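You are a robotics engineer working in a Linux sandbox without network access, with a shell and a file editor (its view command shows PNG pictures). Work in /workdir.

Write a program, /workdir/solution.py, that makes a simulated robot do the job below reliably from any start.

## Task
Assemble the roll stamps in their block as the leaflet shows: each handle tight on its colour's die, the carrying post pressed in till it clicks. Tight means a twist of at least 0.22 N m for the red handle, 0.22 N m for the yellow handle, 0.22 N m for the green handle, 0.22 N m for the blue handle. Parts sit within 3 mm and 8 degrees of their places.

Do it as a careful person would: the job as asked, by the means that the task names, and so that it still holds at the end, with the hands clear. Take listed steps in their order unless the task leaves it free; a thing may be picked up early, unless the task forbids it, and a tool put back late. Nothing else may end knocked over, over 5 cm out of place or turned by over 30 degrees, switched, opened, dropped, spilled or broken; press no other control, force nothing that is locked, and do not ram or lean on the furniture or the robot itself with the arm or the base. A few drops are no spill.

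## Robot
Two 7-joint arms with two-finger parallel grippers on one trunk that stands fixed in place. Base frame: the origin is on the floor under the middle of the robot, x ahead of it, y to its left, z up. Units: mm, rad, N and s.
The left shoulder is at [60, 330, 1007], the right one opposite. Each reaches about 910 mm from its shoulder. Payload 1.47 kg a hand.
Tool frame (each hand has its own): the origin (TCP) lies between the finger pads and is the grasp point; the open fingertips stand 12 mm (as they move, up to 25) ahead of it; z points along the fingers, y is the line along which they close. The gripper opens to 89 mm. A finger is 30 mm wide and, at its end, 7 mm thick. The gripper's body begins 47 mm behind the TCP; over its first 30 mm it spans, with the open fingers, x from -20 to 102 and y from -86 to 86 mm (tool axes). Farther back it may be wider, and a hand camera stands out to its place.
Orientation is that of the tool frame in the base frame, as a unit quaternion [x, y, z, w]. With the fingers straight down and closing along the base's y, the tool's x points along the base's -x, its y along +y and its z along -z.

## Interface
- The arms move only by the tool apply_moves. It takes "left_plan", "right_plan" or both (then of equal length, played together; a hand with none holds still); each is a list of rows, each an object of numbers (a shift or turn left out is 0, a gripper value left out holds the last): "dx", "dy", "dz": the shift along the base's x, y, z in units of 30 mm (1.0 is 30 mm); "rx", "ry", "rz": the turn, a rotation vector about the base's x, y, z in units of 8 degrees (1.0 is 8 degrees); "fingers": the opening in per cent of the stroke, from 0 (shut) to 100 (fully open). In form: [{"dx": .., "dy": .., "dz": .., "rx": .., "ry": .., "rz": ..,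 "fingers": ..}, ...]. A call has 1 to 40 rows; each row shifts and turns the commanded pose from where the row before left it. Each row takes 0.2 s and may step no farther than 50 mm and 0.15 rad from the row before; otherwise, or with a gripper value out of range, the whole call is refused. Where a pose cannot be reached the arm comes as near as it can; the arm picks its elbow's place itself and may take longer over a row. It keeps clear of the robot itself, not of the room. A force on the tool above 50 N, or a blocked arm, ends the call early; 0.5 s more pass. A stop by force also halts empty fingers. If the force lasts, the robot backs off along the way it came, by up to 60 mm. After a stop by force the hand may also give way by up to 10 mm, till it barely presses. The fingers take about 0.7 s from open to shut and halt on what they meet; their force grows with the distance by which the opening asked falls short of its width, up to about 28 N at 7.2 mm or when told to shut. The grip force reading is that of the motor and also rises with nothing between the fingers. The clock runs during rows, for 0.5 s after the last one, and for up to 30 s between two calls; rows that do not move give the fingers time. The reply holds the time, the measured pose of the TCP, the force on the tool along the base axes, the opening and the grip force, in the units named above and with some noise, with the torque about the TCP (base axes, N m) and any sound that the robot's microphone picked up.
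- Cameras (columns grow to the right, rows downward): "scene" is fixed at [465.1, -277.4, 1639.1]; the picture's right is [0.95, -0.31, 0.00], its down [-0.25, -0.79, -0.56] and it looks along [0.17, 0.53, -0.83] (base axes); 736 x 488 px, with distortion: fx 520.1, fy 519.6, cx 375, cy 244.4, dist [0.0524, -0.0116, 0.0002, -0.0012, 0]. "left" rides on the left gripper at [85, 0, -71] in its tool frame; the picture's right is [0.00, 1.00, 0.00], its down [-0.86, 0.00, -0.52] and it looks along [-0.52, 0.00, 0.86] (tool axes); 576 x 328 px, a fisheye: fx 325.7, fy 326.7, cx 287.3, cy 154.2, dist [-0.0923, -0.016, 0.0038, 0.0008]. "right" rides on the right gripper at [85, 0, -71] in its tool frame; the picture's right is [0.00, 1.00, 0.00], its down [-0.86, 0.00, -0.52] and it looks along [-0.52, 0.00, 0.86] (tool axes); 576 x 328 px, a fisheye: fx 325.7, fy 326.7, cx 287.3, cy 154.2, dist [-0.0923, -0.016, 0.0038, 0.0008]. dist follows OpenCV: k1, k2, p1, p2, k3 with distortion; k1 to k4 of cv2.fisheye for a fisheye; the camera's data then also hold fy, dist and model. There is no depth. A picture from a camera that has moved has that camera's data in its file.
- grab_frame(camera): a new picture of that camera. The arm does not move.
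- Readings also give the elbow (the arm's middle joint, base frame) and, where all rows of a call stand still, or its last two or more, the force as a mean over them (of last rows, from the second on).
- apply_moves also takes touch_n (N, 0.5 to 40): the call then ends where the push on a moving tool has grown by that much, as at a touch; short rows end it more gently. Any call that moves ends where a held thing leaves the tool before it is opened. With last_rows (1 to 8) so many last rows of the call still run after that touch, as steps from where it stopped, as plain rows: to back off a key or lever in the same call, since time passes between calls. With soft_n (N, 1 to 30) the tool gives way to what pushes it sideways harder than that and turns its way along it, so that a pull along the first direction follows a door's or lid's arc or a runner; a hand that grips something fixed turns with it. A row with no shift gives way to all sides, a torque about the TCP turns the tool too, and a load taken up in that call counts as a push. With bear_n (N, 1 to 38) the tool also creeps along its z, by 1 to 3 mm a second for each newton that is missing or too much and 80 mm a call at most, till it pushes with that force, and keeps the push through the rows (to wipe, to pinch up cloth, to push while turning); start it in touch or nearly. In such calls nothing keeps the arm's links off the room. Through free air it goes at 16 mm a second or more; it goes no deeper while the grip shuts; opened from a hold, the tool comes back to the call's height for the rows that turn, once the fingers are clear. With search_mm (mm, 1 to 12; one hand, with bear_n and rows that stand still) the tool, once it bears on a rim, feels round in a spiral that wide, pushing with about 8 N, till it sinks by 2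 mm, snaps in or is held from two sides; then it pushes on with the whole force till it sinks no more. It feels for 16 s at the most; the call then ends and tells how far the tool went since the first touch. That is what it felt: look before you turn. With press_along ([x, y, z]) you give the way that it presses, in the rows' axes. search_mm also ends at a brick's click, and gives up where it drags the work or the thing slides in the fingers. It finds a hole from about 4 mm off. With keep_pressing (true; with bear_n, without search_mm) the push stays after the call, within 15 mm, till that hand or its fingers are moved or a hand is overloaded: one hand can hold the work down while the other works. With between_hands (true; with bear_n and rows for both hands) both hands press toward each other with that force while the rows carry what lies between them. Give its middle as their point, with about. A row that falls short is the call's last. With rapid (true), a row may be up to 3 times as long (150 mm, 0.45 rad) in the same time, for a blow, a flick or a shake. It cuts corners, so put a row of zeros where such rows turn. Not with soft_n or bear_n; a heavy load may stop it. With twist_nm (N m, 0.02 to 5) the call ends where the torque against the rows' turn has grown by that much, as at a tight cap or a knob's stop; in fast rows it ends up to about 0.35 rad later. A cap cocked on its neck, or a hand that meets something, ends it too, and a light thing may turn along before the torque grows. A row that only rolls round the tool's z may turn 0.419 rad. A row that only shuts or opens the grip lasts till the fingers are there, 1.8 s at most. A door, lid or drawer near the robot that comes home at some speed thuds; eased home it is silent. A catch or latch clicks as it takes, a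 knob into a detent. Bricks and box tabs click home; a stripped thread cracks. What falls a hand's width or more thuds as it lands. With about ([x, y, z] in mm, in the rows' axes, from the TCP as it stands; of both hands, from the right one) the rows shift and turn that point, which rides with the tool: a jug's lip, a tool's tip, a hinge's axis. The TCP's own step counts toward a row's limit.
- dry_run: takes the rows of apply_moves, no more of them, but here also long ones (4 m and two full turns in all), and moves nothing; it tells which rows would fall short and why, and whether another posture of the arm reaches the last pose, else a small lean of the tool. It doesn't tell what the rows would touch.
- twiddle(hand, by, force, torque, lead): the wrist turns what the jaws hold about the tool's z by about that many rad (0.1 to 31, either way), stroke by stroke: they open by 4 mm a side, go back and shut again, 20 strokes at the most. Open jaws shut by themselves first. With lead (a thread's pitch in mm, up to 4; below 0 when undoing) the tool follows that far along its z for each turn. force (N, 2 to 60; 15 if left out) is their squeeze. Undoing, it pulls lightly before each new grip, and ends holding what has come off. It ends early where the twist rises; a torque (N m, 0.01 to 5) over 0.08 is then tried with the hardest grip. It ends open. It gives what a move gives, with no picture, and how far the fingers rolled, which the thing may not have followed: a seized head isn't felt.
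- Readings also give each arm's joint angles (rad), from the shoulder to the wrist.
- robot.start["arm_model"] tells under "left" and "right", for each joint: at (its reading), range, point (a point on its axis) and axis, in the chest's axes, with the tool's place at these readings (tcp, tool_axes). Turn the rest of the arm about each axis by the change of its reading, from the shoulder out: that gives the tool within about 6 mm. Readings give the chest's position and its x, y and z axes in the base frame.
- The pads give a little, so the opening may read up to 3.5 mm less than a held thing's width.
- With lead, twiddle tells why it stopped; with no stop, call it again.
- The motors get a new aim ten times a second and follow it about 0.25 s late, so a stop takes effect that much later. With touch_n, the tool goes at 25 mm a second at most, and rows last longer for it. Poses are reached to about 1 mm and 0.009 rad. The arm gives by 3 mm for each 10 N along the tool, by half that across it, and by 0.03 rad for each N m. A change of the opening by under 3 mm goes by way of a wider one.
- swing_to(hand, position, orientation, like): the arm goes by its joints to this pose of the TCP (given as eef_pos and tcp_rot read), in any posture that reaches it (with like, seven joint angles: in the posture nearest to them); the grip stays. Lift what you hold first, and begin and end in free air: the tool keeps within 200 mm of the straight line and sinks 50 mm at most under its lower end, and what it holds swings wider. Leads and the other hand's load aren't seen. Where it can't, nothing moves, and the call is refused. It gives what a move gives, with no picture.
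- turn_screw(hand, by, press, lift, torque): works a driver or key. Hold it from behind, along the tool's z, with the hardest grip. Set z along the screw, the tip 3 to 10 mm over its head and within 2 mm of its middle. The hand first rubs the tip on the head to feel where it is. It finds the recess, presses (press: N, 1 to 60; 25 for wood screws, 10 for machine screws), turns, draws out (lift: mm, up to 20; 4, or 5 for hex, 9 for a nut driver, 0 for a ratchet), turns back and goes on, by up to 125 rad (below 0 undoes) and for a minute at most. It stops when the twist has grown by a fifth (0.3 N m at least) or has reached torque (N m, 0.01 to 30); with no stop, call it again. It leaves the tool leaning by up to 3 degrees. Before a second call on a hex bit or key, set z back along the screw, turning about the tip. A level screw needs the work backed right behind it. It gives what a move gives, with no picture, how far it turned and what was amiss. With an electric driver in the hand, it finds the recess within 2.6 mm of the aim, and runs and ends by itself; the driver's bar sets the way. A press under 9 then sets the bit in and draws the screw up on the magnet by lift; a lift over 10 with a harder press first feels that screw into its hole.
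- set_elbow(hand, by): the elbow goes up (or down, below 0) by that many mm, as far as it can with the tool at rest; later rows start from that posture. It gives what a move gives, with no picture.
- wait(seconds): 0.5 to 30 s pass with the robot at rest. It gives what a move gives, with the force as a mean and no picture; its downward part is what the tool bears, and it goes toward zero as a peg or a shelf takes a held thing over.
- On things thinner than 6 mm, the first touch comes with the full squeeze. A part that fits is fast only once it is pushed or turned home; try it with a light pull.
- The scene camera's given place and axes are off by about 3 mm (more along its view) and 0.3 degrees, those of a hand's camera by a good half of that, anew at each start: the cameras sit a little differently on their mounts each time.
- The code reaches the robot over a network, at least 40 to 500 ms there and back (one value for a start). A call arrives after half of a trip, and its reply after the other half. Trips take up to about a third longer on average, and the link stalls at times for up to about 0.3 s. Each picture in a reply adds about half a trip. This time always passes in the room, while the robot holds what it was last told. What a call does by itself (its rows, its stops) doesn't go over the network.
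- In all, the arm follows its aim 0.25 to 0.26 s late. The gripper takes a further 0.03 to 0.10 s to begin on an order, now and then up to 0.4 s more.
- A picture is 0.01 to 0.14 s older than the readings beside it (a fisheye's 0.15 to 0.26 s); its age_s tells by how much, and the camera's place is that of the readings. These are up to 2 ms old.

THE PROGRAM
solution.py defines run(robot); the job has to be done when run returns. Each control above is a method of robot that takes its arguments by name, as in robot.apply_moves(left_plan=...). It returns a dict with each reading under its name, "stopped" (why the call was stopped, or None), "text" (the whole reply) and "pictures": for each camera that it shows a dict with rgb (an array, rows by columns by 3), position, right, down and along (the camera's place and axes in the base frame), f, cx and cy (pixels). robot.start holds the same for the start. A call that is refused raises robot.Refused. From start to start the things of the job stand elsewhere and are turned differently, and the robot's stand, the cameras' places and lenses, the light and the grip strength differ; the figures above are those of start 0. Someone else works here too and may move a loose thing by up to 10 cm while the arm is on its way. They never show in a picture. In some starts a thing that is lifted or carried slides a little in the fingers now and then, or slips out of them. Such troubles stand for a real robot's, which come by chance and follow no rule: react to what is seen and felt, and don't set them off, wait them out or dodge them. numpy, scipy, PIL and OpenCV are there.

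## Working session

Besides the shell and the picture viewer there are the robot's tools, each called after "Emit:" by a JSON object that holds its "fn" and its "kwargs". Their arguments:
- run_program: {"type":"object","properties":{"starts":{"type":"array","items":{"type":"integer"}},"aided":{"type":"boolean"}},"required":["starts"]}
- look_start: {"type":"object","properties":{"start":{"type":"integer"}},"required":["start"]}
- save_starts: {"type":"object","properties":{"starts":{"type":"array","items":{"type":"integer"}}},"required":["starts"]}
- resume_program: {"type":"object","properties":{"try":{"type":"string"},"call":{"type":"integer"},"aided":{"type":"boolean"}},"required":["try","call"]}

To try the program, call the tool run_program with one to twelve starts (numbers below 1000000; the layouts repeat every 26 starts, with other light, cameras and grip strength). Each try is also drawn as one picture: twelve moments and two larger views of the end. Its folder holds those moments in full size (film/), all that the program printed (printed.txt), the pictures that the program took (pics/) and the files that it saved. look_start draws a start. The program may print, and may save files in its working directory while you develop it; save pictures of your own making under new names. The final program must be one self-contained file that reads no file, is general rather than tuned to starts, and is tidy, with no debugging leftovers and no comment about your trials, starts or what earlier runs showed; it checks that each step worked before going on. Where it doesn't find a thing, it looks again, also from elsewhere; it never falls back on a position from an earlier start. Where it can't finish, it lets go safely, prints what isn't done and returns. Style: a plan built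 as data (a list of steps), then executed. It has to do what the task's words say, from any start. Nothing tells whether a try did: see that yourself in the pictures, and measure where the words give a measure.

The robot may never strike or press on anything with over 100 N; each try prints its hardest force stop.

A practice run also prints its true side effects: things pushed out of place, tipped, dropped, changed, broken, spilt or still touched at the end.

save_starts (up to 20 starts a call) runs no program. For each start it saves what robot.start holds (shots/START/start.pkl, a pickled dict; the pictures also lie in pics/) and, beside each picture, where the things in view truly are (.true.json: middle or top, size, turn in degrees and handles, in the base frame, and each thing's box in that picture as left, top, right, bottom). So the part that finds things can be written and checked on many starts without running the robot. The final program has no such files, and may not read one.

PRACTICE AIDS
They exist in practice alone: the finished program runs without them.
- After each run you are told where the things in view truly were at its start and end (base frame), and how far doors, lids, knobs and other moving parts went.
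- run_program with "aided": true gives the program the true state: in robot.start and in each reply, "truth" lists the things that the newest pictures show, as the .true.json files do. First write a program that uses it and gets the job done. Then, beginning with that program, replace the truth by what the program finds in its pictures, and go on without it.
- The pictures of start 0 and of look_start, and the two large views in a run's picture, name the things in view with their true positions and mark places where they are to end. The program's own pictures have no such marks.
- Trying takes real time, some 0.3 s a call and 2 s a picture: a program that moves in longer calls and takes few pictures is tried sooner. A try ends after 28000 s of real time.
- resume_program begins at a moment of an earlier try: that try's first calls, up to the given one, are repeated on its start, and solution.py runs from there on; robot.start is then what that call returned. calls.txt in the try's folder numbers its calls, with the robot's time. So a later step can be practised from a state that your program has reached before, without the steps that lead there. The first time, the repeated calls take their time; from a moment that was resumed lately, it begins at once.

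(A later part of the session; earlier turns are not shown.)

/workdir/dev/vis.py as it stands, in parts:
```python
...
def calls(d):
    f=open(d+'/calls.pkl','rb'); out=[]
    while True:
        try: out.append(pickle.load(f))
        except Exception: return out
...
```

View /workdir/pics/ends.png

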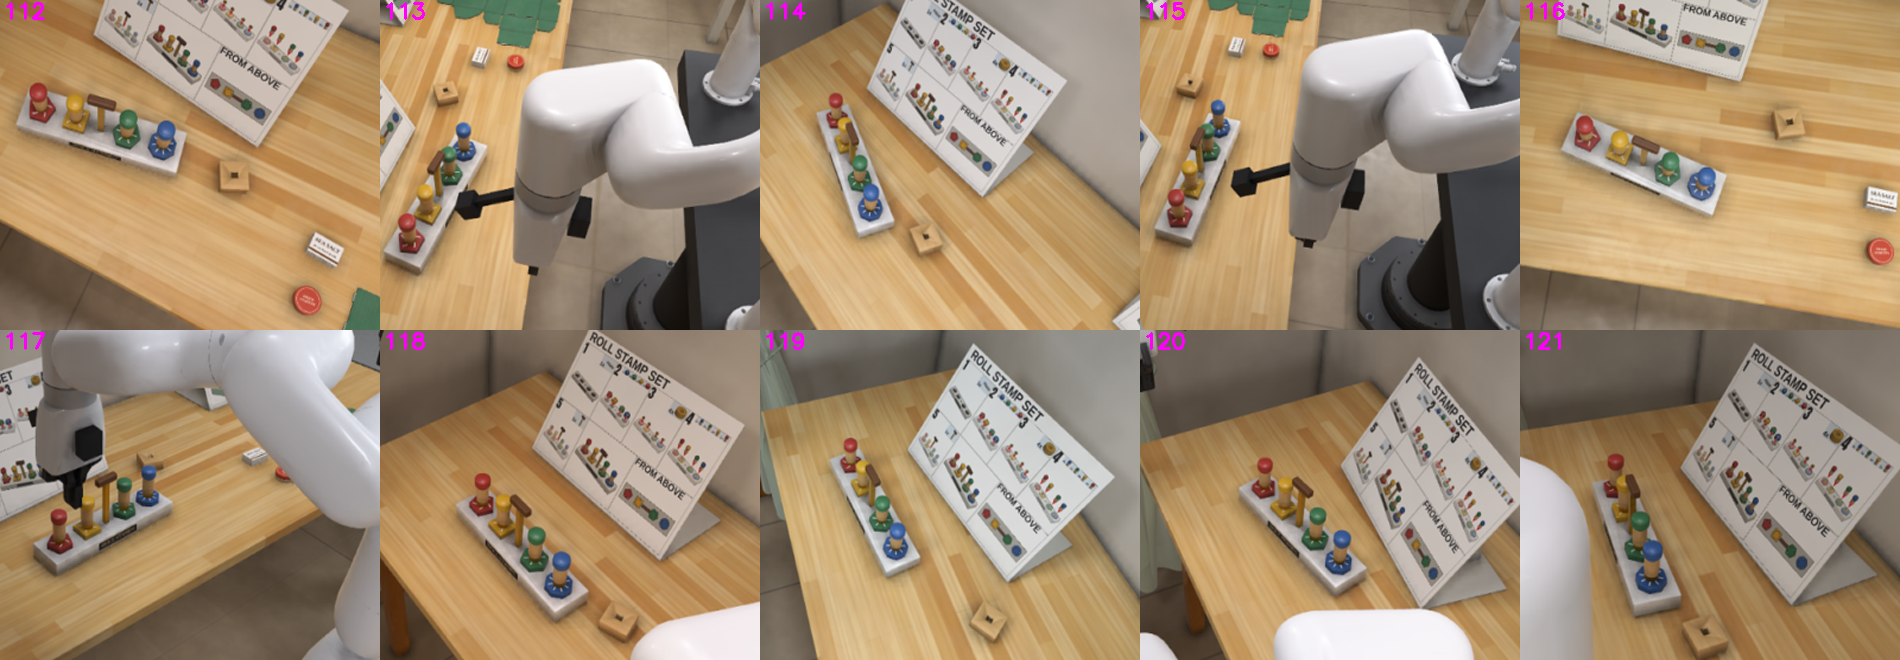

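View /workdir/pics/again0.png

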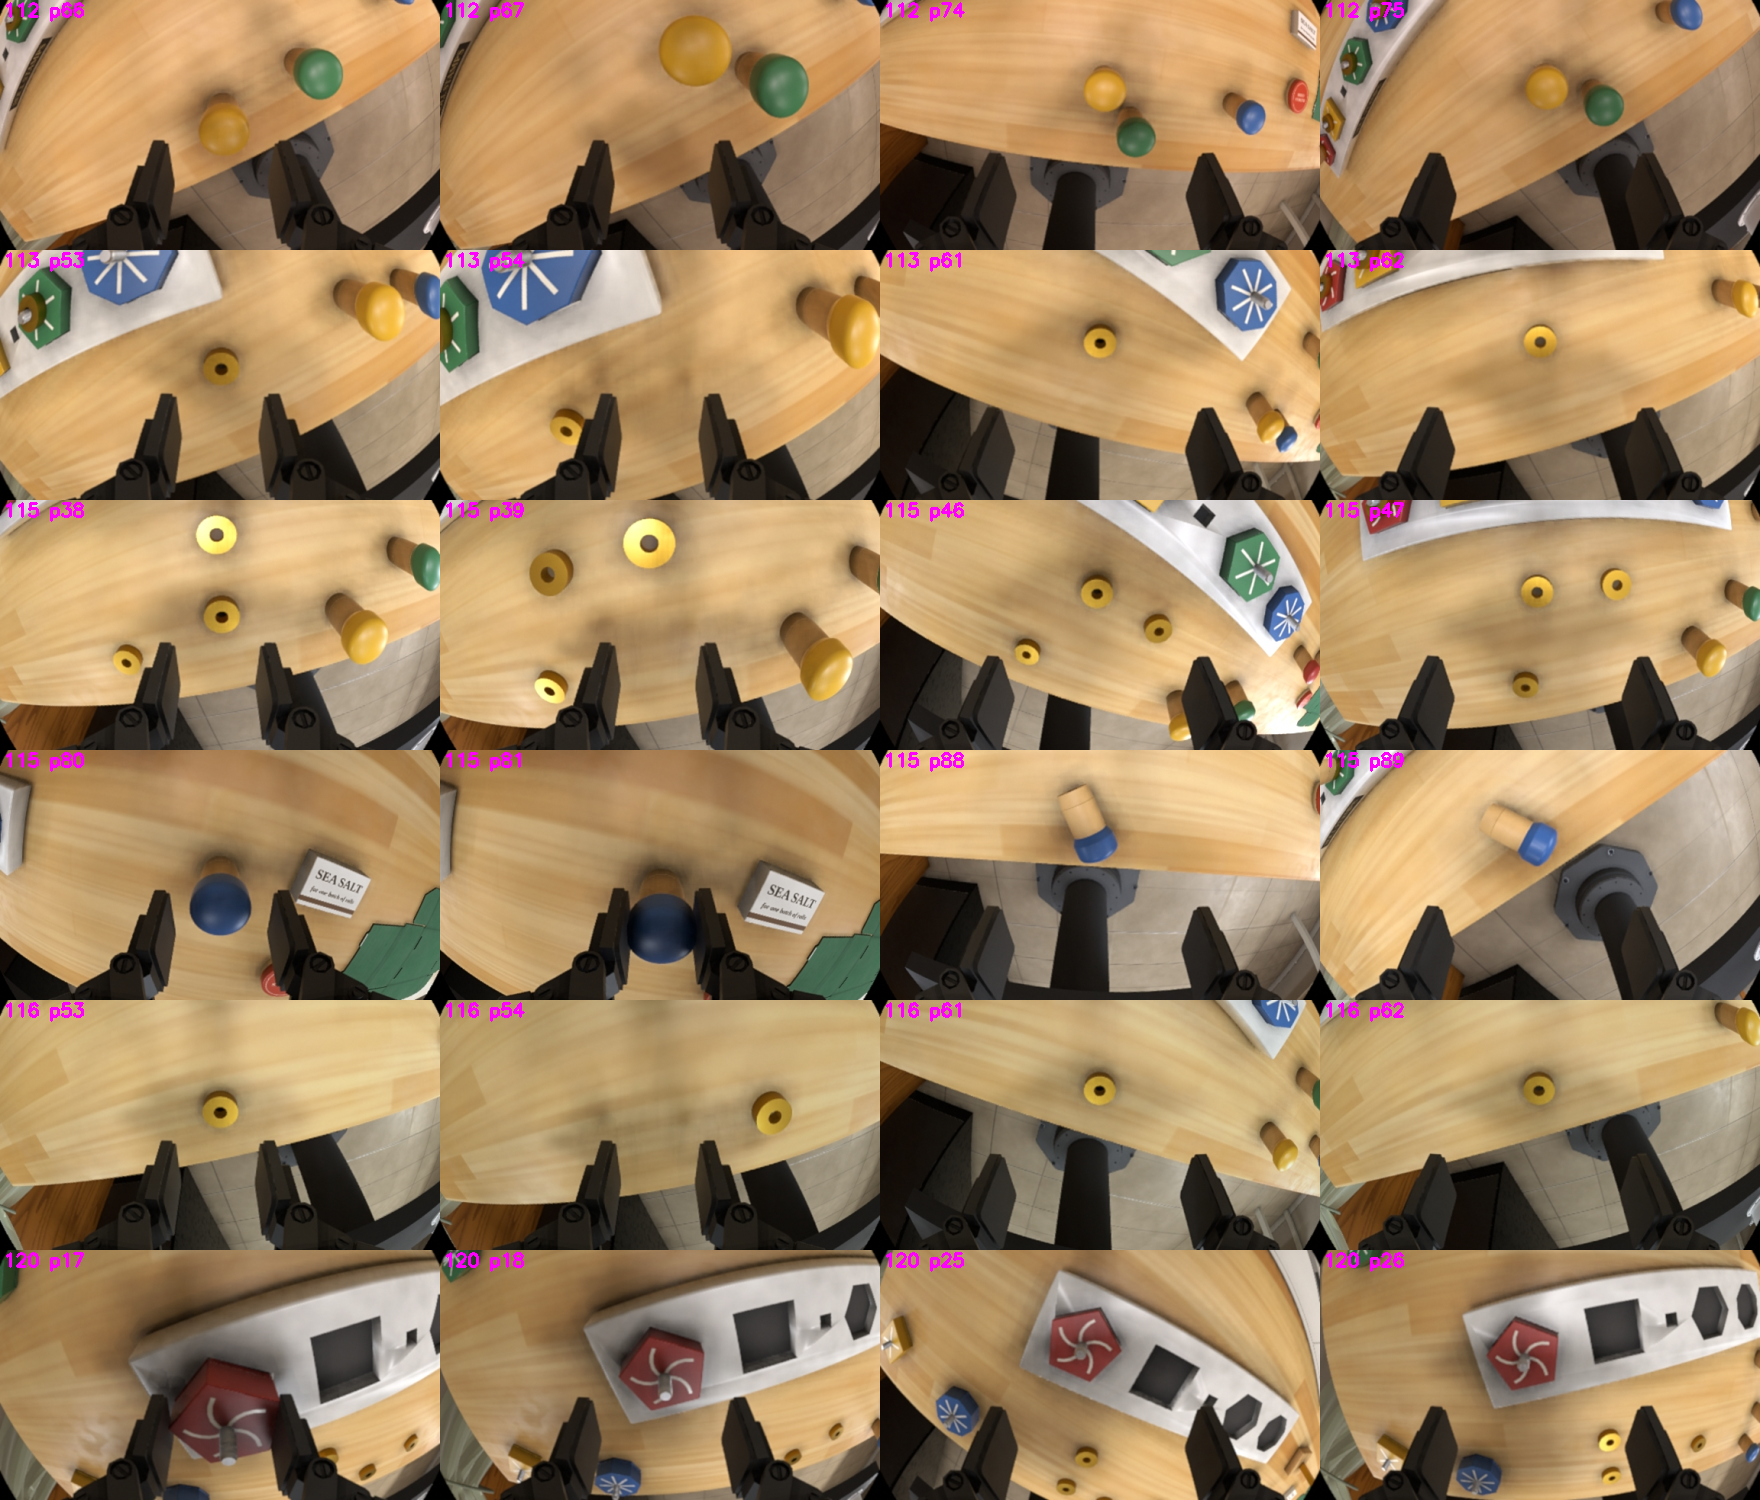

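View /workdir/pics/again1.png

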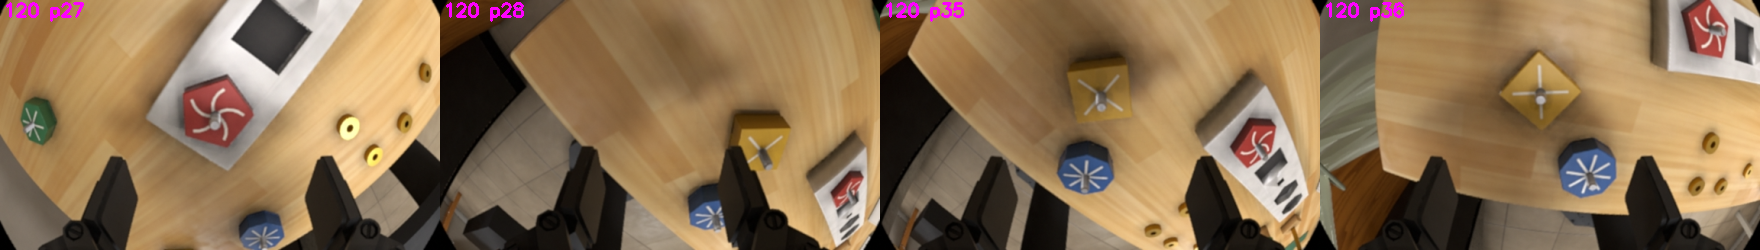

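```bash
cd /workdir && cat > dev/t25.py <<'E'
import glob,sys,numpy as np
# t25.py 'runs/023_*': durations of the turning calls of each tightening (a 44 deg fine stroke that is not stopped lasts > 4.9 s)
for d in sorted(glob.glob(sys.argv[1])):
    C=[l.split() for l in open(d+'/calls.txt')]; t=np.array([float(c[1]) for c in C]); dt=np.r_[t[0],np.diff(t)]
    g=[i for i,c in enumerate(C) if c[-1]=='grab_frame']; out=[]
    for a,b in zip(g,g[1:]):
        if b-a>20: out.append(' '.join('%.1f'%x for x in dt[a+1:b] if True))
    print(d[-3:],len(out))
    for o in out: print('    ..',' '.join(o.split()[-22:]))
E
python3 dev/t25.py 'runs/021_start100'; grep "turned" runs/021_start100/log.txt | cut -c1-150 | awk '$6>0.2' ; python3 dev/t25.py 'runs/023_*'
```

```text
100 4
    .. 0.9 7.1 1.0 7.4 1.1 7.2 0.9 7.5 1.5 7.1 1.0 7.4 1.5 7.0 0.9 7.0 1.1 3.9 1.0 1.1 1.5 7.4
    .. 1.1 7.3 0.9 7.4 1.1 7.2 1.0 7.5 1.0 7.1 1.0 7.3 1.0 7.0 1.4 7.0 1.4 3.6 1.0 1.1 1.4 6.8
    .. 1.4 7.2 1.0 7.3 0.9 7.3 1.0 7.5 1.5 7.1 1.0 7.3 1.5 7.0 1.0 6.9 1.0 4.0 0.9 1.2 1.4 7.1
    .. 1.0 3.9 1.0 3.7 1.0 3.9 1.0 3.8 0.9 4.0 1.1 2.3 0.9 2.4 1.5 2.7 0.9 1.2 1.4 8.7 1.2 4.7
216 463s p64 turned 13.69 0.30 stopped in row 8 (left hand): the torque grew by the amount  [-0.10 0.10 0.20] [0.01 0.00 0.04]
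260 598s p69 turned 12.28 0.30 stopped in row 8 (left hand): the torque grew by the amount  [0.40 0.50 0.40] [0.01 -0.03 0.00]
309 750s p76 turned 14.39 0.30 stopped in row 8 (left hand): the torque grew by the amount  [1.10 -0.50 0.50] [0.03 -0.03 0.01]
377 902s p81 turned 11.25 0.30 stopped in row 7 (left hand): the torque grew by the amount  [0.40 0.50 0.90] [0.02 -0.05 0.02]
112 4
    .. 1.6 8.0 1.8 7.6 1.6 7.2 1.1 7.4 1.1 7.4 1.0 7.5 1.6 7.0 1.1 7.0 1.6 3.5 1.1 1.2 1.7 7.5
    .. 1.1 8.0 1.8 7.4 1.6 7.3 1.0 7.6 1.1 7.2 1.1 7.7 1.5 7.1 1.0 7.1 1.0 3.8 1.1 1.3 1.5 7.8
    .. 1.1 4.6 1.1 5.0 1.6 4.6 1.1 5.0 1.6 4.7 1.0 5.1 1.5 1.5 1.1 1.7 1.5 3.3 1.1 1.2 1.5 5.7
    .. 1.1 3.9 1.1 4.0 1.6 4.2 1.1 4.1 1.1 2.7 1.1 2.6 1.6 2.0 1.0 1.4 1.5 8.5 0.9 1.0 1.5 4.4
113 4
    .. 1.4 8.2 1.9 7.6 2.1 7.4 1.2 7.8 1.2 7.4 1.2 7.6 1.4 7.3 1.2 7.2 1.2 3.8 1.2 1.4 1.7 7.9
    .. 1.2 7.4 1.2 7.8 1.7 7.4 1.2 7.8 1.8 7.4 1.6 7.6 1.7 7.3 1.2 7.2 1.4 3.9 1.2 1.4 1.6 6.9
    .. 1.4 7.6 1.2 7.8 1.7 7.4 1.1 7.7 1.7 7.4 1.2 7.6 1.7 7.3 1.2 7.4 1.2 3.7 1.2 1.4 1.6 7.6
    .. 1.2 7.9 1.7 7.4 1.2 7.8 1.2 7.4 1.2 7.8 1.2 7.3 1.2 7.4 1.2 3.5 1.2 1.4 1.7 7.9 1.4 4.4
114 4
    .. 1.1 4.2 1.1 4.5 1.1 4.1 1.2 4.3 1.3 4.1 1.2 4.3 1.1 3.6 1.1 3.7 1.7 2.2 1.1 1.3 1.6 6.5
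    .. 1.1 4.5 1.1 4.7 1.1 6.1 1.1 4.7 1.1 5.9 1.1 4.6 1.6 1.1 1.1 1.3 1.1 3.6 1.2 1.3 1.5 5.7
    .. 1.7 4.9 1.1 5.1 1.7 4.9 1.1 5.1 1.3 5.1 1.1 5.2 1.3 4.3 1.1 4.4 1.6 3.9 1.7 1.3 1.6 5.7
    .. 1.3 4.9 1.2 5.1 1.3 4.9 1.2 5.4 1.2 4.9 1.1 5.3 1.2 4.2 1.5 4.4 1.4 3.3 1.1 1.3 1.6 7.2
115 4
    .. 1.5 7.3 1.8 7.8 1.0 7.1 1.0 7.4 1.5 7.2 1.0 7.4 1.5 7.0 1.0 7.0 1.0 3.3 1.0 1.1 1.5 7.0
    .. 1.4 7.2 1.0 7.4 1.0 7.9 1.8 7.4 1.1 7.3 0.9 7.6 1.5 7.0 1.0 7.0 1.5 3.4 1.0 1.1 1.5 7.1
    .. 1.0 7.4 1.5 7.1 1.0 7.4 1.0 7.5 1.0 7.4 1.0 7.0 1.0 7.2 1.0 3.5 1.0 1.3 1.4 8.6 1.1 3.6
    .. 0.9 5.0 1.0 4.8 1.4 5.2 1.4 4.6 1.0 5.2 1.2 1.7 1.0 1.9 1.5 1.9 0.9 1.2 1.4 7.8 2.0 4.4
116 4
    .. 1.5 7.4 0.9 7.6 1.5 7.2 1.0 7.6 1.1 7.2 1.0 7.6 1.0 7.0 1.0 7.0 1.1 3.6 1.0 1.1 1.5 7.3
    .. 1.0 7.1 1.0 7.7 1.0 7.1 1.0 7.6 1.0 7.2 1.3 7.6 1.0 7.0 0.9 7.0 1.0 3.5 1.0 1.2 1.4 7.0
    .. 1.0 7.4 0.9 7.4 1.5 7.2 0.9 7.4 1.5 7.2 1.5 7.5 1.5 7.1 1.0 7.2 1.5 3.2 0.9 1.2 1.4 7.1
    .. 1.0 7.3 1.0 7.2 1.0 7.4 1.5 7.3 1.0 7.5 1.5 7.1 1.0 7.2 1.0 3.0 1.3 1.2 1.4 7.7 1.1 4.6
117 4
    .. 1.7 7.4 1.2 7.6 1.2 7.4 1.2 7.8 1.3 7.4 1.2 7.8 1.4 7.2 1.2 7.3 1.4 3.9 1.2 1.5 1.6 7.8
    .. 1.7 7.4 1.2 7.8 1.4 7.4 1.2 7.8 1.4 7.4 1.3 7.6 1.8 7.2 1.3 7.2 1.3 4.0 1.2 1.4 1.7 6.9
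    .. 1.2 7.4 1.2 7.6 1.3 7.4 1.2 7.6 1.6 7.5 1.2 7.6 1.4 7.4 1.6 7.3 1.2 3.8 1.2 1.4 1.7 7.0
    .. 1.1 5.1 1.3 4.8 1.2 5.3 1.2 5.4 1.2 5.3 1.4 1.7 1.2 1.6 1.2 4.0 1.2 1.4 1.8 8.1 1.4 5.0
118 4
    .. 1.3 7.3 1.2 7.5 1.8 7.3 1.2 7.7 1.1 7.3 1.1 7.9 1.1 7.2 1.1 7.1 1.7 5.5 1.1 1.7 1.6 7.9
    .. 1.1 7.4 1.1 7.5 1.6 7.3 1.1 7.6 1.1 7.3 1.1 7.6 1.2 7.1 1.1 7.2 1.6 4.8 1.1 1.5 1.6 6.9
    .. 1.1 7.3 1.2 7.7 1.6 7.6 1.1 7.5 1.1 7.4 1.1 7.5 1.7 7.2 1.1 7.5 1.3 3.6 1.1 1.3 1.6 6.8
    .. 1.1 4.8 1.7 4.3 1.1 4.8 1.7 4.3 1.1 4.8 1.6 1.7 1.1 1.7 1.1 5.1 1.1 1.9 1.6 7.9 1.4 4.4
119 4
    .. 1.3 7.3 1.2 7.7 1.6 7.4 1.1 7.5 1.2 7.3 1.1 7.6 1.7 7.2 1.2 7.3 1.3 6.4 1.1 1.7 1.6 7.3
    .. 1.3 7.3 1.2 7.5 1.1 7.5 1.1 7.7 1.3 7.3 1.2 7.7 1.4 7.2 1.1 7.1 1.6 5.8 1.2 1.5 1.5 6.8
    .. 1.6 7.4 1.1 7.6 1.1 7.3 1.2 7.5 1.2 7.1 1.2 7.2 1.3 7.6 1.1 2.2 1.1 2.8 1.1 1.3 1.7 7.2
    .. 1.1 7.8 1.6 7.6 1.1 7.7 1.7 7.2 1.1 7.2 1.1 9.4 1.9 2.1 1.2 3.3 1.2 1.4 1.6 6.7 1.3 4.7
120 4
    .. 1.4 7.4 1.1 7.6 1.7 7.4 1.2 7.8 1.7 8.1 2.0 7.6 1.7 7.4 1.2 7.2 1.7 3.7 1.2 1.4 1.7 7.1
    .. 1.7 7.4 1.2 7.6 1.7 7.4 1.2 7.5 1.4 7.4 1.2 7.9 1.7 7.2 1.2 7.3 1.4 3.3 1.2 1.4 1.6 6.7
    .. 1.2 6.4 1.2 4.8 1.2 4.5 1.2 4.8 1.2 5.6 1.2 4.6 1.2 1.3 1.2 1.4 1.7 3.7 1.2 1.4 1.6 5.9
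    .. 1.2 3.6 1.7 3.3 1.2 3.6 1.4 3.4 1.2 3.7 1.4 3.7 1.2 3.6 1.7 3.6 1.2 1.5 1.7 7.9 1.5 4.4
121 4
    .. 1.0 7.1 1.0 7.3 1.0 7.3 0.9 7.4 1.1 7.2 0.9 7.4 1.4 7.1 0.9 6.9 1.0 4.5 1.0 1.3 1.4 7.5
    .. 1.1 7.3 0.9 7.6 1.1 7.2 0.9 7.3 1.2 7.9 1.7 7.4 1.1 7.0 1.0 6.9 1.0 3.3 0.9 1.2 1.4 6.7
    .. 1.1 5.4 0.9 5.0 1.1 6.3 0.9 5.1 1.0 6.3 1.4 5.0 1.6 1.5 0.9 1.8 0.9 3.8 0.9 1.4 1.4 5.3
    .. 0.9 4.3 1.5 3.7 1.0 4.2 0.9 3.8 1.0 4.1 0.9 2.3 0.9 2.4 1.1 3.8 1.0 1.3 1.4 8.0 1.1 4.3
```

```bash
cd /workdir && cmp solution.py runs/023_start112/solution.py && echo "solution.py is the file that was run" && sort runs/023_start1*/printed.txt | uniq -c
```

```text
solution.py is the file that was run
     10 All four stamps are assembled and the post has clicked.
```

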